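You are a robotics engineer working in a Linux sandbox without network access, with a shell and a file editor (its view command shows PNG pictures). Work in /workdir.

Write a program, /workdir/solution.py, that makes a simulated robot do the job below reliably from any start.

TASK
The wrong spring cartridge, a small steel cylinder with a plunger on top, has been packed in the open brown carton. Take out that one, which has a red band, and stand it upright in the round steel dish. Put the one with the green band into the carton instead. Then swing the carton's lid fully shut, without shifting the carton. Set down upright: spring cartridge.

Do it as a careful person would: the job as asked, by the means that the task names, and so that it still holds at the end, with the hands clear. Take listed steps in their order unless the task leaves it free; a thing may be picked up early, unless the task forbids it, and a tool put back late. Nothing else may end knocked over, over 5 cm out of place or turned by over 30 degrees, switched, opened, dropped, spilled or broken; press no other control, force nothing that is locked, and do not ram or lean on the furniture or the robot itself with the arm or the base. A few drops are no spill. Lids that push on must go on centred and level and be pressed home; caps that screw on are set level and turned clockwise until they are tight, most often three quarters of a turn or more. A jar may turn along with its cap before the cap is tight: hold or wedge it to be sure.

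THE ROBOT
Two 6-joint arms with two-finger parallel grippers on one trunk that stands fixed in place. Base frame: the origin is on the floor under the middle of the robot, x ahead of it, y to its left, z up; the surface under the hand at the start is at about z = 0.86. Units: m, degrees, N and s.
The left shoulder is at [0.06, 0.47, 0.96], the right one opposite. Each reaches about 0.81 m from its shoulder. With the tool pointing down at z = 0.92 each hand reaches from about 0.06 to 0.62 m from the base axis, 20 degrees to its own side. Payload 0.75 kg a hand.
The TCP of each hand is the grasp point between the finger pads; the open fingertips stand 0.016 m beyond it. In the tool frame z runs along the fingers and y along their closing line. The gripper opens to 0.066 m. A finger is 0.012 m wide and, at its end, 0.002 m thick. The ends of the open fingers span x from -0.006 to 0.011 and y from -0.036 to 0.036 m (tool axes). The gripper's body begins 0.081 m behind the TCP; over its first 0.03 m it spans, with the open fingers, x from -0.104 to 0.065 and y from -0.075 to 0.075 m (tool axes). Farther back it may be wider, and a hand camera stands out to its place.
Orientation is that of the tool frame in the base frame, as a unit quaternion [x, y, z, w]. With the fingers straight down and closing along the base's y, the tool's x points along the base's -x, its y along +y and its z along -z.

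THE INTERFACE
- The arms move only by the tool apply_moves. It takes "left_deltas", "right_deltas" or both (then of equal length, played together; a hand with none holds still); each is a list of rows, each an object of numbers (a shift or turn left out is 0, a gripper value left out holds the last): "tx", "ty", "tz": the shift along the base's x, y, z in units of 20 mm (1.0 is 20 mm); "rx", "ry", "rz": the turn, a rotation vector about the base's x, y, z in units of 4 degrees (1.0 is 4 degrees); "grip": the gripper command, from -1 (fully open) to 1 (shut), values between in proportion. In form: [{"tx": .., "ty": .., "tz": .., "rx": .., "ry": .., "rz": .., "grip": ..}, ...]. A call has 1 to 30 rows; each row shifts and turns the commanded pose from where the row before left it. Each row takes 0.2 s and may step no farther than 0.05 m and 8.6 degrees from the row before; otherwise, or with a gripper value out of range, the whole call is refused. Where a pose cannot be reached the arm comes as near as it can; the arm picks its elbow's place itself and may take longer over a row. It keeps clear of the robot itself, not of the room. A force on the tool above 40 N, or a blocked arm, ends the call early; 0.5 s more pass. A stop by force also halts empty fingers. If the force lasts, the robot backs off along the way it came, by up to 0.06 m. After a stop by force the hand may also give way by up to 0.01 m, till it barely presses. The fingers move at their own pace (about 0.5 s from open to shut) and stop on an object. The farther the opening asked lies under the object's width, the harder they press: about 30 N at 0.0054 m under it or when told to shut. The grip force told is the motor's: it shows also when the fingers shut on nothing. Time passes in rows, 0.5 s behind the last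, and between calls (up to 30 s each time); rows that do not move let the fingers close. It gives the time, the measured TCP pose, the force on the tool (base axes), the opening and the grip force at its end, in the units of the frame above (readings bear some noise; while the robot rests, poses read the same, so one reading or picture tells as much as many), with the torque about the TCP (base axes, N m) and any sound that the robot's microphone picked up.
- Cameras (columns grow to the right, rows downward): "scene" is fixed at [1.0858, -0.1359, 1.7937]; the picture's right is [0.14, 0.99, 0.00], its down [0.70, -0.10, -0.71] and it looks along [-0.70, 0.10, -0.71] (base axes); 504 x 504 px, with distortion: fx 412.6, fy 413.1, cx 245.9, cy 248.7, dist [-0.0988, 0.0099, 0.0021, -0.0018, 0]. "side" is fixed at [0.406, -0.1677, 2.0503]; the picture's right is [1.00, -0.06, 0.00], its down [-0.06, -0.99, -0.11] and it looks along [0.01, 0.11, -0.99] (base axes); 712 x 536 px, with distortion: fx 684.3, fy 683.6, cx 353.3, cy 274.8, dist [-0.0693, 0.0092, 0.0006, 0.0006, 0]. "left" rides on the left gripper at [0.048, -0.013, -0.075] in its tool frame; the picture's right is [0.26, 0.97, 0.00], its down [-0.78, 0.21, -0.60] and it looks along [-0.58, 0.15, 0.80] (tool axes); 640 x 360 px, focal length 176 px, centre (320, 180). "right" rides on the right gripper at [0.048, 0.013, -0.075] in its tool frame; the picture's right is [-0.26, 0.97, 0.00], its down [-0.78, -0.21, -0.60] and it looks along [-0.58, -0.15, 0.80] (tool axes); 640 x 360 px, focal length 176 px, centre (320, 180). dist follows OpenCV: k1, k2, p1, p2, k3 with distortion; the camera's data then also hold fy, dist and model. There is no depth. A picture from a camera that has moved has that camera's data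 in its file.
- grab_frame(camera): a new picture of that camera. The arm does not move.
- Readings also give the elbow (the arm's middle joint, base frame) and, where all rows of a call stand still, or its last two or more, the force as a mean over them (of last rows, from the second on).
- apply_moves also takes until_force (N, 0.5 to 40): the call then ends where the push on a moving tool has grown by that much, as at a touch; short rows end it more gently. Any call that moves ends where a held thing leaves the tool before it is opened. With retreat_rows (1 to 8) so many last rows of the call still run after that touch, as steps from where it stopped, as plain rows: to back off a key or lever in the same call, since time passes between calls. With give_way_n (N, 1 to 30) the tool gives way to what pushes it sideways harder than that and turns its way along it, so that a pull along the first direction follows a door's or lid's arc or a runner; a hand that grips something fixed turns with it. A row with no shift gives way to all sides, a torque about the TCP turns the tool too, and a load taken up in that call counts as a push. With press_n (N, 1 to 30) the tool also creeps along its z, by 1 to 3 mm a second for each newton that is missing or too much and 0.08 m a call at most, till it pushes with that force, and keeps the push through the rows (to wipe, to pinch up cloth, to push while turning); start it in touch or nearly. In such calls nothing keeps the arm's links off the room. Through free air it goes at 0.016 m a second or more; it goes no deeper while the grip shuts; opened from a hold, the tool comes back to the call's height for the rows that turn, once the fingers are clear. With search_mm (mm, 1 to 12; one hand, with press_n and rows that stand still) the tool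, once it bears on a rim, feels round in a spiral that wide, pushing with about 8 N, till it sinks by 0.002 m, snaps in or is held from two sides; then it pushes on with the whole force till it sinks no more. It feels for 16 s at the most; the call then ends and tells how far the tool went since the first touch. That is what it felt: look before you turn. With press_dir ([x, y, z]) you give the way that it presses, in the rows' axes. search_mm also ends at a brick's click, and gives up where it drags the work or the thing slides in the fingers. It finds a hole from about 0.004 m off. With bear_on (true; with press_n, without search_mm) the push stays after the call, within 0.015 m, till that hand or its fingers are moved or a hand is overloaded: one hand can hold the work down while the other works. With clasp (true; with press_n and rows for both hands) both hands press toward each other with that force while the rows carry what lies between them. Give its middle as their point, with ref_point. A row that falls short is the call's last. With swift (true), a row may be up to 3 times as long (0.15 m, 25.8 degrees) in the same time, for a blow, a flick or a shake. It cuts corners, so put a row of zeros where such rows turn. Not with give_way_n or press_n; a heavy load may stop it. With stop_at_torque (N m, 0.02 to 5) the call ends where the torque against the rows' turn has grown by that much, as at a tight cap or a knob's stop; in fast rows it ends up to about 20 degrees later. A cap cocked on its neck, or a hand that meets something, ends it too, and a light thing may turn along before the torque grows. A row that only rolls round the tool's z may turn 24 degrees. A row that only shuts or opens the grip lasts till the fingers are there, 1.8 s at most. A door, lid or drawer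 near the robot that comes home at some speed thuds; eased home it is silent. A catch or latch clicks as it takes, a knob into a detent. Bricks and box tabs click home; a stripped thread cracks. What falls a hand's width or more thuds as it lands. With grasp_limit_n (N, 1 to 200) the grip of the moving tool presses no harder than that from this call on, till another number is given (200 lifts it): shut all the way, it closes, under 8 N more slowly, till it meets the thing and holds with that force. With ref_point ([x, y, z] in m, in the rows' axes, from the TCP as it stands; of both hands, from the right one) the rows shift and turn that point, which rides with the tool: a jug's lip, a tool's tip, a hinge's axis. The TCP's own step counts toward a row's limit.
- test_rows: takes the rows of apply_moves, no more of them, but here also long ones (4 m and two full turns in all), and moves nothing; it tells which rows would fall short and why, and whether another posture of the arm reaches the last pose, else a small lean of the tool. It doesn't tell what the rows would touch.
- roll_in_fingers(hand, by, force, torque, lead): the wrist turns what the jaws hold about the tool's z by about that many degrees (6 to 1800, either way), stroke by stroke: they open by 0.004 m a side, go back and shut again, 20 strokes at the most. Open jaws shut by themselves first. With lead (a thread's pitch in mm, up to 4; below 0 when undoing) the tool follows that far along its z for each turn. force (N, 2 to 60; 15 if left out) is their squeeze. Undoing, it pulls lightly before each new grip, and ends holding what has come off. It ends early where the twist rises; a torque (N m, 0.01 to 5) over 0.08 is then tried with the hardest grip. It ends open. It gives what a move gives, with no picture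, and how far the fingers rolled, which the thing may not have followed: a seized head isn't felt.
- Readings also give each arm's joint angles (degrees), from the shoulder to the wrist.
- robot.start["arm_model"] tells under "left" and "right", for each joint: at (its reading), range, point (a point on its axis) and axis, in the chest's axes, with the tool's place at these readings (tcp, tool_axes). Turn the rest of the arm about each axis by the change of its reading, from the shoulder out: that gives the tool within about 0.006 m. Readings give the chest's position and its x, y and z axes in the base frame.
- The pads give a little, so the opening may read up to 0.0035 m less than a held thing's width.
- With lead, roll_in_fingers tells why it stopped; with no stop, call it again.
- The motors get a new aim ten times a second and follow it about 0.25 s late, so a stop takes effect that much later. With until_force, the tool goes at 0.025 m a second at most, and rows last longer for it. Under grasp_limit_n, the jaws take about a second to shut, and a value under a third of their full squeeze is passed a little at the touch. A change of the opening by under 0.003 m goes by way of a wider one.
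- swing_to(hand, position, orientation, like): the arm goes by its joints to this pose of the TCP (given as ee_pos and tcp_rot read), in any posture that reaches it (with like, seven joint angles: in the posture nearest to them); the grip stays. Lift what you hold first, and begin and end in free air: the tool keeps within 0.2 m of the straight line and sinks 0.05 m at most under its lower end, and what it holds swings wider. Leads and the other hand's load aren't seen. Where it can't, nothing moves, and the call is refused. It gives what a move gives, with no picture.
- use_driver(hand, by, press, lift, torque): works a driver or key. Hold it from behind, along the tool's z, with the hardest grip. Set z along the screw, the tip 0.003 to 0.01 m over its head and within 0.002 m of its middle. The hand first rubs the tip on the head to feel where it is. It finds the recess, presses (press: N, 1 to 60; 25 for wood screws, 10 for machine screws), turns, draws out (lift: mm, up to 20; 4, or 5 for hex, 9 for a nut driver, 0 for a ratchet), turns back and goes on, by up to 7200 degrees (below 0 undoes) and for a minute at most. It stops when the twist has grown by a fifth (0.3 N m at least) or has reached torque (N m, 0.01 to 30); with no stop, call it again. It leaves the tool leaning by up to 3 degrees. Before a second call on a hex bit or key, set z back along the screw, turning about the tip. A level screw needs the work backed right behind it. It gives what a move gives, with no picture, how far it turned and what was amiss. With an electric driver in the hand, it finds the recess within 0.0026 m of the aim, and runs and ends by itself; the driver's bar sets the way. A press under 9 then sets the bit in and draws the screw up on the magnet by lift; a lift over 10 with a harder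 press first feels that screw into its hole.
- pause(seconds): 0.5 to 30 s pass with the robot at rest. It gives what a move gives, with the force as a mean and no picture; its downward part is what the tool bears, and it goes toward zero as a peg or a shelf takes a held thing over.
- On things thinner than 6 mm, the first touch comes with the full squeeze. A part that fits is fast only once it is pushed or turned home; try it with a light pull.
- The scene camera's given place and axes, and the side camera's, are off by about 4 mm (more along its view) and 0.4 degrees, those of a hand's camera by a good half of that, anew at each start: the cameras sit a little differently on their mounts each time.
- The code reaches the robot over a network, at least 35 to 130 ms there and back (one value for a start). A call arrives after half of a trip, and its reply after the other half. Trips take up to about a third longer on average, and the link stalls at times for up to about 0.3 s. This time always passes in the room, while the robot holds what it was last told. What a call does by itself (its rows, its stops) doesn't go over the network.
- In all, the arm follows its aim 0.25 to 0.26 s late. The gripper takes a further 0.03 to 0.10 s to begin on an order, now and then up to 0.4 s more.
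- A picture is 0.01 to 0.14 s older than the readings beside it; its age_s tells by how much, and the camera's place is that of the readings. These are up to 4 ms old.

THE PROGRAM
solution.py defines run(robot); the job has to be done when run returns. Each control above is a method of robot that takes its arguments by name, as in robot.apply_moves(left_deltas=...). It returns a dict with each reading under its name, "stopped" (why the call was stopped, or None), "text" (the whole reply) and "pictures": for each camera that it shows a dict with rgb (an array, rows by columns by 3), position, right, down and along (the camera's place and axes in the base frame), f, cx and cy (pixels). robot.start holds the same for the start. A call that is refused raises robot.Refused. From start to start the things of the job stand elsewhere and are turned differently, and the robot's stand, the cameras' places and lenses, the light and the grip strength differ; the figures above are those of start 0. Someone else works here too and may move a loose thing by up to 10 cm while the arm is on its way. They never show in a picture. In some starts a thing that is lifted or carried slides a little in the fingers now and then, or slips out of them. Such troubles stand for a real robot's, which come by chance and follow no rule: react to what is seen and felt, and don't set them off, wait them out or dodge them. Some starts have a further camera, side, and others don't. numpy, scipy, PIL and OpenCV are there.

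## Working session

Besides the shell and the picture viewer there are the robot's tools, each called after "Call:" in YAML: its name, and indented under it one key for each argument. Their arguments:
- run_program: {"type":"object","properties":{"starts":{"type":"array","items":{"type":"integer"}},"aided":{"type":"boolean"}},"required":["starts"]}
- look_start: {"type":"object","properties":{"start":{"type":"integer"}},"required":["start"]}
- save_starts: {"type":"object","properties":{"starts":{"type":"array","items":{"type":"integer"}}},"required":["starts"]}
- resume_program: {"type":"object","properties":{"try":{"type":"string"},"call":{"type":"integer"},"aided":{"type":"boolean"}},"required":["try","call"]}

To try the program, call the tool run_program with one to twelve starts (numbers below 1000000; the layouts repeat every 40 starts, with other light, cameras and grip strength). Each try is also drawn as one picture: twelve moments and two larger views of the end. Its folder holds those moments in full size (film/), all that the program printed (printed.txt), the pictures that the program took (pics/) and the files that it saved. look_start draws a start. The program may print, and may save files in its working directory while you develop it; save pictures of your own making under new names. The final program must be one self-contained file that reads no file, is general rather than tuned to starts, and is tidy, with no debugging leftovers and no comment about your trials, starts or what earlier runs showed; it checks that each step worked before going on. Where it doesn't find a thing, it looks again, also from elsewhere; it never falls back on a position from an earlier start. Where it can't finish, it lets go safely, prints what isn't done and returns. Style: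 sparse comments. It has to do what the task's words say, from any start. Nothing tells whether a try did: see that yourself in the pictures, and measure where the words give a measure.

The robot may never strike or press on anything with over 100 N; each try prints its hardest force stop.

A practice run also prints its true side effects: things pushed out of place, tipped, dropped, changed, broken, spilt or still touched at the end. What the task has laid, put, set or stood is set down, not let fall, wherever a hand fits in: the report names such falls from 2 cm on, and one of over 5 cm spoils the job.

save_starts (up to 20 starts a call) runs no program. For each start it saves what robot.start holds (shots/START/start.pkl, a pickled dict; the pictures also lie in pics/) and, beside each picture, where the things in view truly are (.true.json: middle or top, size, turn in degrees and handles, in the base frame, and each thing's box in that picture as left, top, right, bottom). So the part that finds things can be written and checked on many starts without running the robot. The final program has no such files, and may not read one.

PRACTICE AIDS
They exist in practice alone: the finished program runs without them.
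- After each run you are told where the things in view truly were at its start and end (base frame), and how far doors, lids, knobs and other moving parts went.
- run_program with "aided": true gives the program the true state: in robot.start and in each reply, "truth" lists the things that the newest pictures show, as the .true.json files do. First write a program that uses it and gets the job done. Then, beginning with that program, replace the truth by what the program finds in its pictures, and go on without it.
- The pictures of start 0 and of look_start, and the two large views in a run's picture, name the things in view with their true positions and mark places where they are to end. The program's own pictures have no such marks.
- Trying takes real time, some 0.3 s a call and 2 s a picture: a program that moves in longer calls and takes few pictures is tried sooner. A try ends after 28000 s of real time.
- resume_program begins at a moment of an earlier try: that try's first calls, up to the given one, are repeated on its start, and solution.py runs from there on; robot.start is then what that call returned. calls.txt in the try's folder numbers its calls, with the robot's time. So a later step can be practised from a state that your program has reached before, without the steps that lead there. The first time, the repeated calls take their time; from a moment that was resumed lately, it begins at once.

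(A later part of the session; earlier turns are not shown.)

```bash
cd /workdir && ls && wc -l src/* && cat build.sh && cat src/a_base.py
```

```text
__pycache__
br.py
build.sh
cam.py
common.py
crop.py
ed.py
geo.py
grip.py
head.py
mont.py
mv.py
o1
o2
old
pics
runs
shots
solution.py
src
start0
summ.py
t_5.py
t_all.py
t_b5.py
t_bare.py
t_blob.py
t_c.py
t_cal.py
t_ch.py
t_dish.py
t_f.py
t_feas.py
t_fg.py
t_fg2.py
t_fg3.py
t_fg4.py
t_fit.py
t_fr.py
t_glob.py
t_hand.py
t_lay.py
t_ld.py
t_lid.py
t_lid2.py
t_m.py
t_map.py
t_map2.py
t_mc.py
t_mc2.py
t_nom.py
t_plan.py
t_rt.py
t_show.py
t_z.py
t_z2.py
v
vw.py
z.py
   70 src/a_base.py
  157 src/b2_things.py
  146 src/b3_cart.py
  115 src/b_see.py
  183 src/c_plan.py
  109 src/d_arm.py
  464 src/e_job.py
  145 src/x_debug.py
 1389 total
#!/bin/bash
cd /workdir; cat src/a_base.py src/b_see.py src/b2_things.py src/b3_cart.py src/c_plan.py src/d_arm.py src/e_job.py > solution.py
[ "$1" = final ] || cat src/x_debug.py >> solution.py
python -m py_compile solution.py
"""Swap the spring cartridge in the carton for the right one, then shut the lid.

A pose is (x, y, z, yaw, lean, tilt) of the TCP; the carton is (x, y, yaw, lid angle). Units: m and degrees.
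"""
import itertools
import re
from functools import partial
from types import SimpleNamespace

import cv2
import numpy as np
from scipy.spatial.transform import Rotation

TABLE, FAR = 0.86, 9.0
UP = np.array([0.0, 0.0, 1.0])

# Carton: half length, half width, height, card thickness, lid length. The hinge is on its +y side.
HX, HY, HIGH, CARD, LID = 0.119, 0.0825, 0.112, 0.003, 0.166
DISH_RADIUS, DISH_HIGH, DISH_INNER, DISH_FLOOR = 0.075, 0.042, 0.063, 0.014
# Cartridge: the height of its middle, standing and lying; from there, its band, and (radius, from, to) of its
# hexagonal foot, its body, and the plunger's stem and head.
STANDING, LYING, BODY, BAND = 0.016, 0.012, 0.011, (0.001, 0.006)
SHAPE = ((0.013, -STANDING, -0.009), (BODY, -0.009, 0.011), (0.0036, 0.011, 0.0215), (0.0065, 0.0215, 0.024))
RESTING = [UP] + [np.array([0.996 * np.cos(a), 0.996 * np.sin(a), -0.09]) for a in np.radians(range(0, 360, 15))]

SHOULDER = {'left': np.array([0.06, 0.47, 0.96]), 'right': np.array([0.06, -0.47, 0.96])}
UPPER_ARM, FOREARM, WRIST, MAX_GAP, OPEN = 0.3058, 0.3, 0.2, 0.066, 0.046
# Tool frame: where a held cartridge's middle belongs, the fingertips, the camera, a place in its clear view.
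PINCH, TIP, CAMERA, SIGHT = np.array([[0.0025, 0, 0.013], [0.0025, 0, 0.016], [0.048, 0, -0.075], [0.005, 0, 0.17]])
# A cartridge is held by its body or, where room is short, this much higher by the plunger's head.
HOLDS = (0.0, 0.017)
# Poses are rated by the room round the hand, up to ROOM, less costs, as for each degree that a cartridge is set askew.
# What is lacking to TIGHT counts thrice.
ROOM, TIGHT, SLANT_COST = 0.02, 0.004, 6e-4
# The way down to a cartridge or its place has about so many levels, this far apart.
TOP, LEVEL = 9, 0.015
# How far off a hand may be (shifts and turns) at a first look and at a later one, and how far it may sag per reach squared.
WIDE, NARROW, SAG = (0.012, 0.012, 0.004, 3, 3, 3), (0.003, 0.003, 0.002, 1, 1, 1), 0.075
LEANS, TILTS = np.arange(-48, 49, 4), (-12, -6, 0, 6, 12)


class Setback(Exception):
    """A step went wrong and is worth another try."""


class Failed(Exception):
    """The job can't be finished."""


def first(entry):
    return entry[0]


def unit(v):
    return v / np.maximum(np.linalg.norm(v, axis=-1, keepdims=True), 1e-9)


def turn(axis, degrees):
    return Rotation.from_euler(axis, degrees, degrees=True).as_matrix()


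def tool_axes(angles):
    """All zero is fingers down. Lean swings their tips out toward the heading yaw, tilt swings them sideways."""
    return turn('ZYX', np.asarray(angles) * (1, -1, 1)) * (-1, 1, -1)


def grid(*ranges):
    return np.stack(np.meshgrid(*ranges, indexing='ij'), -1).reshape(-1, len(ranges))
```

```bash
cd /workdir && cat src/d_arm.py
```

```text
class Arm:
    """One arm. Its soft joints trail the aim, and the hand lies off its readings by a shift and a twist."""

    def __init__(self, robot, hand):
        self.robot, self.hand = robot, hand
        self.shift, self.twist = np.zeros(3), np.eye(3)
        self.load, self.strained = None, False
        self.read(robot.start)
        self.rebase()
        self.home = self.pose
        self.mount = fit_mount(View(robot.start['pictures'][hand]), self.position, self.axes, self.gap)

    def read(self, reply):
        self.reading = np.array(reply[self.hand + '_ee_pos']), Rotation.from_quat(reply[self.hand + '_tcp_rot'])
        self.gap = reply[self.hand + '_finger_gap']

    def rebase(self):
        """Take the pose and the aim from where the hand is."""
        yaw, lean, tilt = Rotation.from_matrix(self.axes * (-1, 1, -1)).as_euler('ZYX', degrees=True)
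        ahead = bearing(self.hand, self.position)
        self.aim, self.pose = self.reading, np.r_[self.position, ahead + (yaw - ahead + 180) % 360 - 180, -lean, tilt]

    @property
    def position(self):
        return self.reading[0] + self.shift

    @property
    def axes(self):
        return self.twist @ self.reading[1].as_matrix()

    def as_read(self, pose):
        return pose[:3] - self.shift, Rotation.from_matrix(self.twist.T @ tool_axes(pose[3:]))

    def send(self, aims, step=0.035, gap=None, rest=1):
        """Move the aim through (position, rotation) pairs, passing over those that are out of reach."""
        rows, begun = [], []
        for i, aim in enumerate(aims):
            shift, spin = aim[0] - self.aim[0], (aim[1] * self.aim[1].inv()).as_rotvec(degrees=True)
            count = max(1, int(np.ceil(max(np.linalg.norm(shift) / step, np.linalg.norm(spin) / 8))))
            values = np.r_[shift / 0.02, spin / 4] / count
            rows += [dict(zip(('tx', 'ty', 'tz', 'rx', 'ry', 'rz'), values.tolist())) for _ in range(count)]
            begun += [i + 1] * count
            self.aim = aim
        rows += [{'tx': 0.0} for _ in range(rest)]
        if gap is not None:
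            rows[0]['grip'] = 1 - 2 * gap / MAX_GAP
        for start in range(0, len(rows), 30):
            reply = self.robot.apply_moves(**{self.hand + '_deltas': rows[start:start + 30]})
            self.read(reply)
            self.check(reply['stopped'])
            short = re.search(r'out of reach.*?row (\d+)', reply['text'])
            if short and start + int(short[1]) <= len(begun):
                self.aim = self.reading
                return self.send(aims[begun[start + int(short[1]) - 1]:], step, None, rest)

    def check(self, stopped):
        if stopped:
            self.rebase()
            self.strained |= 'force' in stopped
        if self.load is not None and self.gap < 0.005:
            self.load, stopped = None, 'the cartridge slipped out of the fingers'
        if stopped:
            raise Setback(stopped)

    def settle(self):
        """In free air the robot's own aim lies close over the hand, whatever stops have done to the reckoning."""
        lead = np.clip(self.aim[0] - self.reading[0], (-0.008, -0.008, 0), (0.008, 0.008, 0.025))
        self.aim = self.reading[0] + lead, self.aim[1]

    def follow(self, path, **options):
        self.pose = path[-1]
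        self.send([self.as_read(pose) for pose in path], **options)

    def reach(self, pose, within=0.003, tries=4):
        """Move the aim by what is missing, till the hand is at the pose. Returns how far off it ends."""
        self.pose = pose
        position, rotation = self.as_read(pose)
        for tried in itertools.count():
            shift, spin = position - self.reading[0], rotation * self.reading[1].inv()
            off = max(np.linalg.norm(shift), 0.06 * spin.magnitude())
            if off < within or tried == tries:
                return off
            lead = np.clip(self.aim[0] + shift - position, -0.015, (0.015, 0.015, 0.03))
            lead_spin = np.clip((spin * self.aim[1] * rotation.inv()).as_rotvec(), -0.1, 0.1)
            self.send([(position + lead, Rotation.from_rotvec(lead_spin) * rotation)], step=0.012)

    def touch_down(self, height, doubt, stalls):
        """Sink in short steps till the hand stalls within doubt of this height, or is that far below it."""
        stalled = 0
        for _ in range(16):
            above = self.position[2] - height
            if above < -doubt or stalled == stalls or self.aim[0][2] < self.reading[0][2] - 0.018:
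                return
            step = np.clip(above - doubt, 0.0025, 0.008)
            self.send([(self.aim[0] - step * UP, self.aim[1])], step=0.004)
            stalled = stalled + 1 if above < doubt and height + above - self.position[2] < 0.001 else 0

    def grip(self, gap):
        self.send([], gap=gap, rest=3)

    def look(self):
        return View(self.robot.grab_frame(camera=self.hand)['pictures'][self.hand], self)

    def correct(self, view, shift, twist):
        """Take up the height and the twist that a picture showed; the rest of the shift is the landmark's."""
        view.move(shift * UP, twist)
        self.shift, self.twist = self.shift + shift * UP, twist @ self.twist
```

```bash
cd /workdir && cat src/e_job.py
```

```text
class Job:
    """The robot with what it knows of the carton, the dish and the cartridges."""

    def __init__(self, robot):
        self.robot = robot
        self.right, self.left = Arm(robot, 'right'), Arm(robot, 'left')
        self.cameras = [name for name in ('scene', 'side') if name in robot.start['pictures']]
        self.carton, self.dish = np.array([FAR, FAR, 0, 110]), np.array([FAR, FAR])
        # Among the shunned poses are those of grasps and placings that went wrong.
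        self.views, self.bare, self.parts, self.shunned = [], [], {}, []
        # The arm at work, the cartridge being dealt with, and those lifted but not yet set down.
        self.arm, self.colour, self.lifted, self.last_aim = self.right, None, set(), None

    def bystanders(self):
        return [part.middle for colour, part in self.parts.items() if colour != self.colour]

    def vessel_at(self, point, margin=0.0):
        if np.linalg.norm(point[:2] - self.dish) < DISH_RADIUS:
            return 'dish'
        return 'carton' if (np.abs(carton_frame(point, self.carton)[:2]) - (HX, HY) < margin).all() else None

    def resting_at(self, point, height=STANDING):
        point = np.r_[point[:2], TABLE]
        return point + (height + {'carton': CARD, 'dish': DISH_FLOOR, None: 0}[self.vessel_at(point)]) * UP

    # Moving

    def thread(self, arm, path):
        """Go from pose to pose, the more exactly the less room there is."""
        rooms = rate(arm, path, self, enough=2 * ROOM) if len(path) else []
        done, height = 0, arm.pose[2] + 0.001
        for i, room in enumerate(rooms):
            if i == len(path) - 1 or rooms[max(i - 1, 0):i + 2].min() < 1.5 * ROOM:
                if i > done:
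                    arm.follow(path[done:i + 1])
                if arm.reach(path[i], np.clip(0.35 * room, 0.003, 0.008)) > 0.008 and path[-1, 2] < height:
                    raise Setback('the hand is held up')
                done = i + 1

    def travel(self, arm, goal):
        """Rise clear of everything and go to the goal, the other arm being at home."""
        if arm is not self.arm:
            self.rest()
            self.arm = arm
        self.thread(arm, way_out(arm, arm.pose, self)[1:])
        path = route(arm, goal, self)[1:]
        stretch, left = (np.linalg.norm(path[:, :2] - point[:2], axis=1) for point in (SHOULDER[arm.hand], goal))
        path[:, 2] += SAG * stretch ** 2 * np.minimum(left / 0.15, 1)
        arm.follow(path)
        arm.settle()
        if goal is not arm.home:
            arm.reach(goal, 0.006, 3)

    def rest(self):
        if not np.allclose(self.arm.pose, self.arm.home):
            self.travel(self.arm, self.arm.home)
        return True

    def viewpoint(self, arm, spot, slant=42, swerve=0, farther=0.0):
        """Rating and pose for a slanted look at the spot, which shows a band and avoids the glare from level steel."""
        anchor = SIGHT + farther * UP

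        def cost(rows):
            rays = tool_axes(rows[:, 3:]) @ (anchor - CAMERA)
            foot, eyes = carton_frame(spot - 0.04 * UP, self.carton), carton_frame(spot - rays, self.carton)
            return (0.012 * hidden_by_carton(foot, eyes, self.carton[3])
                    + 1.5e-4 * np.abs(np.degrees(np.arccos(-unit(rays)[:, 2])) - slant)
                    + np.abs(rows[:, 3:] - (bearing(arm.hand, spot) + swerve, 20, 0)) @ (3e-5, 2e-5, 1e-4))

        return roomiest(arm, self, trials(arm, [spot], LEANS, TILTS), anchor, cost)

    # Looking

    def fixed_views(self):
        return [View(self.robot.grab_frame(camera=name)['pictures'][name]) for name in self.cameras]

    def overviews(self):
        """Sets of pictures of the bench: the last survey's, then new ones with the hand elsewhere each time."""
        yield self.views
        arm = self.right if self.arm.load is None else self.arm
        for x, y in ((0.3, -0.5), (0.42, -0.3), (0.3, -0.1), (0.5, -0.1)):
            rating, pose = self.viewpoint(arm, np.array([x, y, TABLE]), 10, farther=0.17)
            if rating > 0:
                self.travel(arm, pose)
                yield self.fixed_views()
                yield [arm.look()]

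    def survey(self):
        """Find the carton, the dish and the bare places afresh, as anything may have been moved."""
        if self.arm.load is None:
            self.rest()
        self.views = self.fixed_views()
        carton_fit = dish_fit = 0.4
        for views in self.overviews():
            if carton_fit < 0.6:
                carton_fit, self.carton = max((carton_fit, self.carton), find_carton(views), key=first)
            if dish_fit < 0.6:
                dish_fit, self.dish = max((dish_fit, self.dish), find_dish(views), key=first)
            if min(carton_fit, dish_fit) >= 0.6:
                break
        if min(carton_fit, dish_fit) == 0.4:
            raise Failed("the carton or the dish can't be found")
        if self.arm.load is None:
            self.bare = bare_spots(self.views, self)

    def sight_vessel(self, arm, view, point, wide):
        """Correct the hand's pose and the place of the vessel at this point by its edges. False if they aren't there."""
        vessel = self.vessel_at(point, 0.06 * wide)
        spread = np.array(WIDE if wide else NARROW)
        if vessel == 'carton':
            edges, place = carton_edges(view, self.carton), self.carton
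        elif vessel == 'dish':
            points, directions = dish_edges(90)
            edges, place = (points + np.r_[self.dish, TABLE], directions), self.dish
            spread[3:] *= (0.3, 0.3, 0.01)
        else:
            return False
        if self.vessel_at(point) is None:
            # From beside it, the carton shows too little to tell more than its own place.
            spread[2:] *= 0.01
        shift, twist, fit = fit_hand(view, edges, spread)
        if fit < 0.5 or np.linalg.norm(shift) > 0.035 or Rotation.from_matrix(twist @ arm.twist).magnitude() > 0.24:
            return False
        arm.correct(view, shift, twist)
        place[:2] -= shift[:2]
        return True

    def sight_part(self, view, middle, axes, within, least):
        """The cartridge that rests near this place, or None. Its colour is None where the band doesn't show."""
        middle, axis, fit, redness = fit_cartridge(view, middle, axes, within)
        if fit < least or not view.sees(middle[None])[0]:
            return None
        upright = axis[2] > 0.7
        # From afar the floor tells its distance best, from close by its size does.
        ray = middle - view.position
        doubt = (0.15 * np.linalg.norm(ray) * ray[2]) ** 2
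        too_low = self.resting_at(middle, STANDING if upright else LYING)[2] - middle[2]
        return SimpleNamespace(middle=middle + ray * too_low / ray[2] * doubt / (doubt + 0.003 ** 2), fit=fit,
                               upright=upright, axis=UP if upright else unit(unit(axis * (1, 1, 0)) - 0.09 * UP),
                               colour='red' if redness > 0.06 else 'green' if redness < -0.06 else None)

    def guesses(self):
        if self.colour in self.parts:
            yield self.parts[self.colour].middle
        elif self.colour == 'red':
            yield self.resting_at(self.carton)
        for views in self.overviews():
            yield from likely_spots(views, self)
            yield from (self.resting_at(place) for place in (self.dish, self.carton))

    def inspect(self, guess, swerve, farther):
        """What may be cartridges round this place, going by a look from nearby, best fit first."""
        for arm in (self.right, self.left):
            rating, pose = self.viewpoint(arm, guess, swerve=swerve, farther=farther)
            if rating > 0:
                break
        else:
            return []
        self.travel(arm, pose)
        view = arm.look()
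        self.sight_vessel(arm, view, guess, True)
        spots = [guess] + likely_spots([view], self, guess)
        if np.linalg.norm(guess[:2] - self.dish) < 0.1:
            spots += list(ring_points(0.035, 0, 7)[0][:, :2] + self.dish)
        found = []
        for spot in spots:
            part = self.sight_part(view, self.resting_at(spot), RESTING, 0.02, 0.29)
            if part is not None and part.colour == self.colour and part.fit > 0.5:
                return [part]
            found += [part] * (part is not None)
        return sorted(found, key=lambda part: -part.fit)

    def locate(self, colour):
        """Inspect one likely place after another, and anything doubtful from other sides, till the cartridge is seen."""
        self.colour, tried = colour, []
        for guess in self.guesses():
            visits = sum(np.linalg.norm(guess - place) < 0.03 for place in tried)
            tried.append(guess)
            for swerve, farther in ((0, 0), (-70, -0.06), (70, -0.06), (120, -0.03))[visits:] if visits < 3 else []:
                seen = self.inspect(guess, swerve, farther)
                self.parts.update({part.colour: part for part in seen[::-1] if part.colour and part.fit > 0.4})
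                seen = [part for part in seen if all(np.linalg.norm(part.middle - other) > 0.02 for other in self.bystanders())]
                if not seen:
                    break
                if seen[0].fit > 0.4 and seen[0].colour == colour or seen[0].fit > 0.5:
                    self.parts[colour] = seen[0]
                    return seen[0]
                guess = seen[0].middle
        raise Failed(f"the {colour} cartridge can't be found")

    # Picking and placing. An aim is 'dish' or 'carton', or on the way there 'stand' or 'lay' on the bench.

    def targets(self, aim):
        """Where the cartridge's middle may go, and a cost of trial poses there."""
        if aim in ('stand', 'lay'):
            spots = np.array(self.bare) + (STANDING if aim == 'stand' else LYING) * UP
            return spots, lambda rows: 0.03 * np.abs(farthest_shoulder(rows[:, :3]) - 0.5)
        centre = self.resting_at(self.carton if aim == 'carton' else self.dish)
        spots = centre + grid((-0.02, 0, 0.02), (-0.02, 0, 0.02), [0])

        def cost(rows):
            off = np.linalg.norm(rows[:, :3] - centre, axis=1)
            return 0.2 * off + np.maximum(off - 0.025, 0)
        return spots, cost

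    def drop_pose(self, arm, aim):
        spots, place_cost = self.targets(aim)
        held = stance(arm.load.axis)
        lean = held - 95 * np.sign(held) if aim == 'lay' else held

        def cost(rows):
            total = place_cost(rows) + SLANT_COST * np.abs(rows[:, 4] - lean)
            if aim == 'lay':
                regrasp = np.c_[rows[:, :4], np.full(len(rows), -46 * np.sign(held)), rows[:, 5]]
                total += 0.5 * (ROOM - rate(arm, anchored(regrasp, arm.load.middle), self))
            return total

        rows = trials(arm, spots, np.clip(lean + np.array([-8, 0, 8]), -50, 50))
        play = 0.005 * (aim in ('dish', 'carton'))
        return roomiest(arm, self, rows, arm.load.middle, cost, (play, play, 0, 5, 2, 0))

    def shortfall(self, arm, aim, hold):
        """How much room will be lacking at the aim, as a function of the stance in which the cartridge is held."""
        if aim == 'lay':
            return lambda stances: 0
        spots, cost = self.targets(aim)
        rows = trials(arm, spots)
        rooms = rate(arm, anchored(rows, PINCH) + (0, 0, hold, 0, 0, 0), self) - cost(rows)
        lack = ROOM - rooms.reshape(-1, len(LEANS)).max(0)
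        return lambda stances: (lack + SLANT_COST * np.abs(stances[:, None] - LEANS)).min(1)

    def grasp_pose(self, arm, part, hold, shortfall):
        spot = part.middle + hold * UP

        def cost(rows):
            axes = tool_axes(rows[:, 3:])
            held = part.axis @ axes
            skew = np.degrees(np.arcsin(np.abs(held[:, 1])))
            off = np.abs(np.einsum('ij,ijk->ik', rows[:, :3] - spot, axes))
            return (shortfall(stance(held)) + np.interp(skew, (0, 14, 26, 90), (0, 0.004, 0.013, 0.2))
                    + off @ (3, 0.6, 3) + 2 * np.maximum(off[:, 1] - 0.007, 0) + np.abs(rows[:, 4:]) @ (4e-5, 6e-5))

        rows = trials(arm, [spot], LEANS, (-24, *TILTS, 24))
        return roomiest(arm, self, rows, PINCH - 0.004 * UP * (not part.upright), cost, (0.002, 0.002, 0, 5, 2, 3))

    def choose(self, part, vessel):
        """The arm, its grasp planner and the directest aim that leave room enough, or None."""
        detours = ['stand'] if part.upright else ['stand', 'lay']
        options = []
        for aim in [vessel] + detours * bool(self.bare):
            repeated = aim == self.last_aim == detours[-1]
            for hold, arm in itertools.product(HOLDS[:1 + part.upright], (self.right, self.left)):
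                plan = partial(self.grasp_pose, arm, part, hold, self.shortfall(arm, aim, hold))
                options.append((plan()[0] - 0.003 * (hold > 0) - 0.035 * repeated, arm, plan, aim))
                if options[-1][0] > 0.007:
                    break
            if max(options, key=first)[0] > 0.002:
                break
        rating, *choice = max(options, key=first)
        return choice if rating > -0.03 else None

    def lower(self, arm, plan, sight, lowest):
        """Bring the hand down toward the planned pose in stages, shifting its way by what each look shows.

        sight gives a landmark and the point of the tool frame that is to keep to it. Returns the pose as shifted.
        """
        self.travel(arm, way_out(arm, plan()[1], self)[-1])
        target = sight(arm.look(), TOP)
        path = way_out(arm, plan()[1], self)
        self.shunned.append(path[0].copy())
        self.travel(arm, path[-1])
        level, axes = len(path), tool_axes(path[0, 3:])
        for stop in (6, 3, lowest, lowest, lowest):
            self.thread(arm, path[stop:max(level, stop + 1)][::-1])
            level = stop
            seen = sight(arm.look(), level)
            change = (seen[0] - target[0]) - axes @ (seen[1] - target[1])
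            path[:, :3] += change
            if np.linalg.norm(change) > 0.015 + max(rate(arm, path[:level + 1], self).min(), 0):
                raise Setback('things are not where they were seen')
            target = seen
            if stop == lowest and (lowest or np.linalg.norm(arm.position - path[0, :3]) < 0.0025):
                break
            if stop == lowest:
                arm.reach(path[0], 0.002)
        return path[0]

    def pick(self, part, arm, plan, aim):
        def sight(view, level):
            self.sight_vessel(arm, view, part.middle, level == TOP)
            seen = self.sight_part(view, part.middle, [part.axis], 0.03 if level == TOP else 0.014, 0.32)
            if seen is None and level <= 3:
                raise Setback('the cartridge is out of sight')
            if seen is not None and seen.colour not in (self.colour, None):
                self.parts[seen.colour] = seen
                raise Setback('this is the other cartridge')
            if seen is not None:
                # Where it seems to float or to be sunk, the hand is lower or higher than was thought.
                part.middle, part.axis = self.resting_at(seen.middle, STANDING if seen.upright else LYING), seen.axis
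                arm.shift = arm.shift + part.middle - seen.middle
            return part.middle, PINCH

        arm.grip(OPEN)
        self.lower(arm, plan, sight, 0)
        arm.grip(0)
        if not 0.009 < arm.gap < 0.031:
            arm.grip(OPEN)
            raise Setback('the fingers missed the cartridge')
        arm.load = SimpleNamespace(middle=(part.middle - arm.position) @ arm.axes * (1, 0, 1),
                                   axis=unit(part.axis @ arm.axes * (1, 0, 1)), aim=aim)
        self.lifted.add(self.colour)
        self.shunned.pop()

    def sight_load(self, arm, view):
        """Update how the cartridge sits in the fingers, in which it may have slid, even till they hold its head."""
        load = arm.load
        if arm.gap < 0.017:
            load.middle = PINCH - 0.004 * UP - np.mean(SHAPE[3][1:]) * load.axis
            return
        best = 0.4
        for slide in (0, 0.008, 0.016):
            guess = arm.position + arm.axes @ load.middle - slide * UP
            middle, axis, fit, _ = fit_cartridge(view, guess, [arm.axes @ load.axis], 0.006, 0.003)
            middle, axis = (middle - arm.position) @ arm.axes, axis @ arm.axes
            if fit > best and middle[2] - SHAPE[1][2] * abs(axis[2]) < TIP[2] + 0.003:
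                best, seen = fit + 0.03, (middle, unit(axis * (1, 0, 1)))
            if best > 0.6:
                break
        if best > 0.4:
            load.middle, load.axis = seen

    def put(self, aim):
        """Set the held cartridge down at the aim or, where there is no room for that, on the bench."""
        arm, options = self.arm, []
        for aim in [aim] + ['stand', 'lay'] * bool(self.bare):
            options.append((self.drop_pose(arm, aim)[0], aim))
            if options[-1][0] > -0.003:
                break
        rating, aim = max(options, key=first)
        if rating < -0.025:
            raise Failed('there is no place to set the cartridge down')

        def sight(view, level):
            landmark = self.targets(aim)[0].mean(0)
            if aim in ('dish', 'carton'):
                seen = any(self.sight_vessel(arm, view, landmark, wide) for wide in sorted({level == TOP, level > 1}))
                # From higher up, a hand that leans far doesn't have the dish in view.
                if not seen and 1 < level <= (TOP if aim == 'carton' else 3):
                    raise Setback(f'the {aim} is not where it was')
            self.sight_load(arm, view)
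            return self.targets(aim)[0].mean(0), arm.load.middle

        try:
            pose = self.lower(arm, partial(self.drop_pose, arm, aim), sight, 1)
            arm.reach(pose + (0, 0, 0.01, 0, 0, 0), 0.006, 1)
            arm.touch_down(pose[2], 0.006, 2)
        finally:
            self.parts[self.colour].middle = self.resting_at(arm.position)
        arm.load, self.last_aim, self.shunned = None, aim, []
        arm.grip(OPEN)
        self.lifted.discard(self.colour)

    def deliver(self, colour, vessel):
        """Bring the cartridge nearer to standing in the vessel. True once it is seen there, and was set down."""
        self.survey()
        if self.arm.load is None:
            if 'green' not in self.parts:
                self.locate('green')
            part = self.locate(colour)
            there = part.upright and self.vessel_at(part.middle) == vessel
            choice = None if there and colour not in self.lifted else self.choose(part, vessel)
            if choice is None and not there:
                raise Failed(f"no hand can get at the {colour} cartridge")
            if choice is None:
                return True
            self.pick(part, *choice)
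        self.put(self.arm.load.aim)
        return False

    def let_go(self):
        if self.arm.load is not None:
            self.put('stand' if self.bare else 'dish')
        return True

    # The lid

    def on_lid(self, x, along, angle):
        return lid_point(x, along, angle, CARD) @ turn('z', self.carton[2]).T + (*self.carton[:2], TABLE)

    def swing_lid(self):
        """Push the lid over from behind with the left fingertips, till it is nearly shut."""
        arm = self.left
        arm.grip(0)
        angles = np.linspace(self.carton[3] + 15, 14, 24)
        tips = self.on_lid(-0.06, np.interp(angles, (14, 70), (0.1, 0.135)), angles)
        turns = np.c_[np.full(24, self.carton[2] - 63), np.clip(angles - 65, 46, 80), np.zeros(24)]
        path = anchored(np.c_[tips, turns], TIP)
        self.travel(arm, path[0] + (0, 0.02, 0.06, 0, 0, 0))
        self.thread(arm, path[:1])
        arm.follow(path, step=0.008)
        self.carton[3] = 4
        arm.follow([path[-1] + (0, 0.03, 0.08, 0, 0, 0)])

    def press_lid(self):
        """Press the lid's front edge home with the right fingertips."""
        arm = self.right
        arm.grip(0)
        rows = trials(arm, [self.on_lid(-0.02, LID - 0.015, 0) + 0.04 * UP])
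        pose = roomiest(arm, self, rows, TIP, lambda rows: 2e-4 * np.abs(rows[:, 4]))[1]
        self.travel(arm, pose)
        arm.touch_down(pose[2] - 0.038, 0.005, 3)
        arm.reach(pose, 0.01)
        self.carton[3] = 0

    def sight_lid(self):
        """Take the lid's angle from afar if it stands open, else from a look at the carton's front."""
        arm, front = self.right, self.on_lid(-0.03, LID, 0)
        rows = trials(arm, [front])
        pose = roomiest(arm, self, rows, SIGHT - 0.04 * UP, lambda rows: np.abs(rows[:, 3:5] - (75, 40)) @ (1e-4, 4e-4))[1]
        self.travel(arm, pose)
        fit, self.carton[3] = open_lid(self.fixed_views()[:1], self.carton)
        if fit < 0.58:
            view = arm.look()
            self.carton[3] = max((0, 3, 7, 12), key=lambda lid: fit_hand(view, carton_edges(view, (*self.carton[:3], lid)), WIDE)[2])
            if not self.sight_vessel(arm, view, self.resting_at(self.carton), True):
                raise Setback('the carton looks otherwise than it should')

    def shut_lid(self):
        """Bring the lid nearer to shut. True once it is seen to be."""
        if self.carton[3] > 15:
            self.survey()
            self.swing_lid()
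            self.sight_lid()
        if self.carton[3] <= 15:
            self.press_lid()
            self.sight_lid()
        return self.carton[3] == 0


def persist(step, tries):
    """Repeat a step till it reports that it is done. False if it can't be."""
    for _ in range(tries):
        try:
            if step():
                return True
        except Setback as setback:
            print(f'Trying again: {setback}.')
        except Failed as failure:
            print(f'Giving up: {failure}.')
            break
    return False


def run(robot):
    job = Job(robot)
    steps = [('stand the red cartridge in the dish', lambda: job.deliver('red', 'dish'), 20),
             ('stand the green cartridge in the carton', lambda: job.deliver('green', 'carton'), 20),
             ('check that the red one still stands in the dish', lambda: job.deliver('red', 'dish'), 8),
             ('shut the lid', job.shut_lid, 4)]
    while steps and persist(*steps[0][1:]):
        steps.pop(0)
    persist(job.let_go, 3)
    persist(job.rest, 3)
    print('Not done: ' + '; '.join(step[0] for step in steps) + '.' if steps else 'Done.')
```

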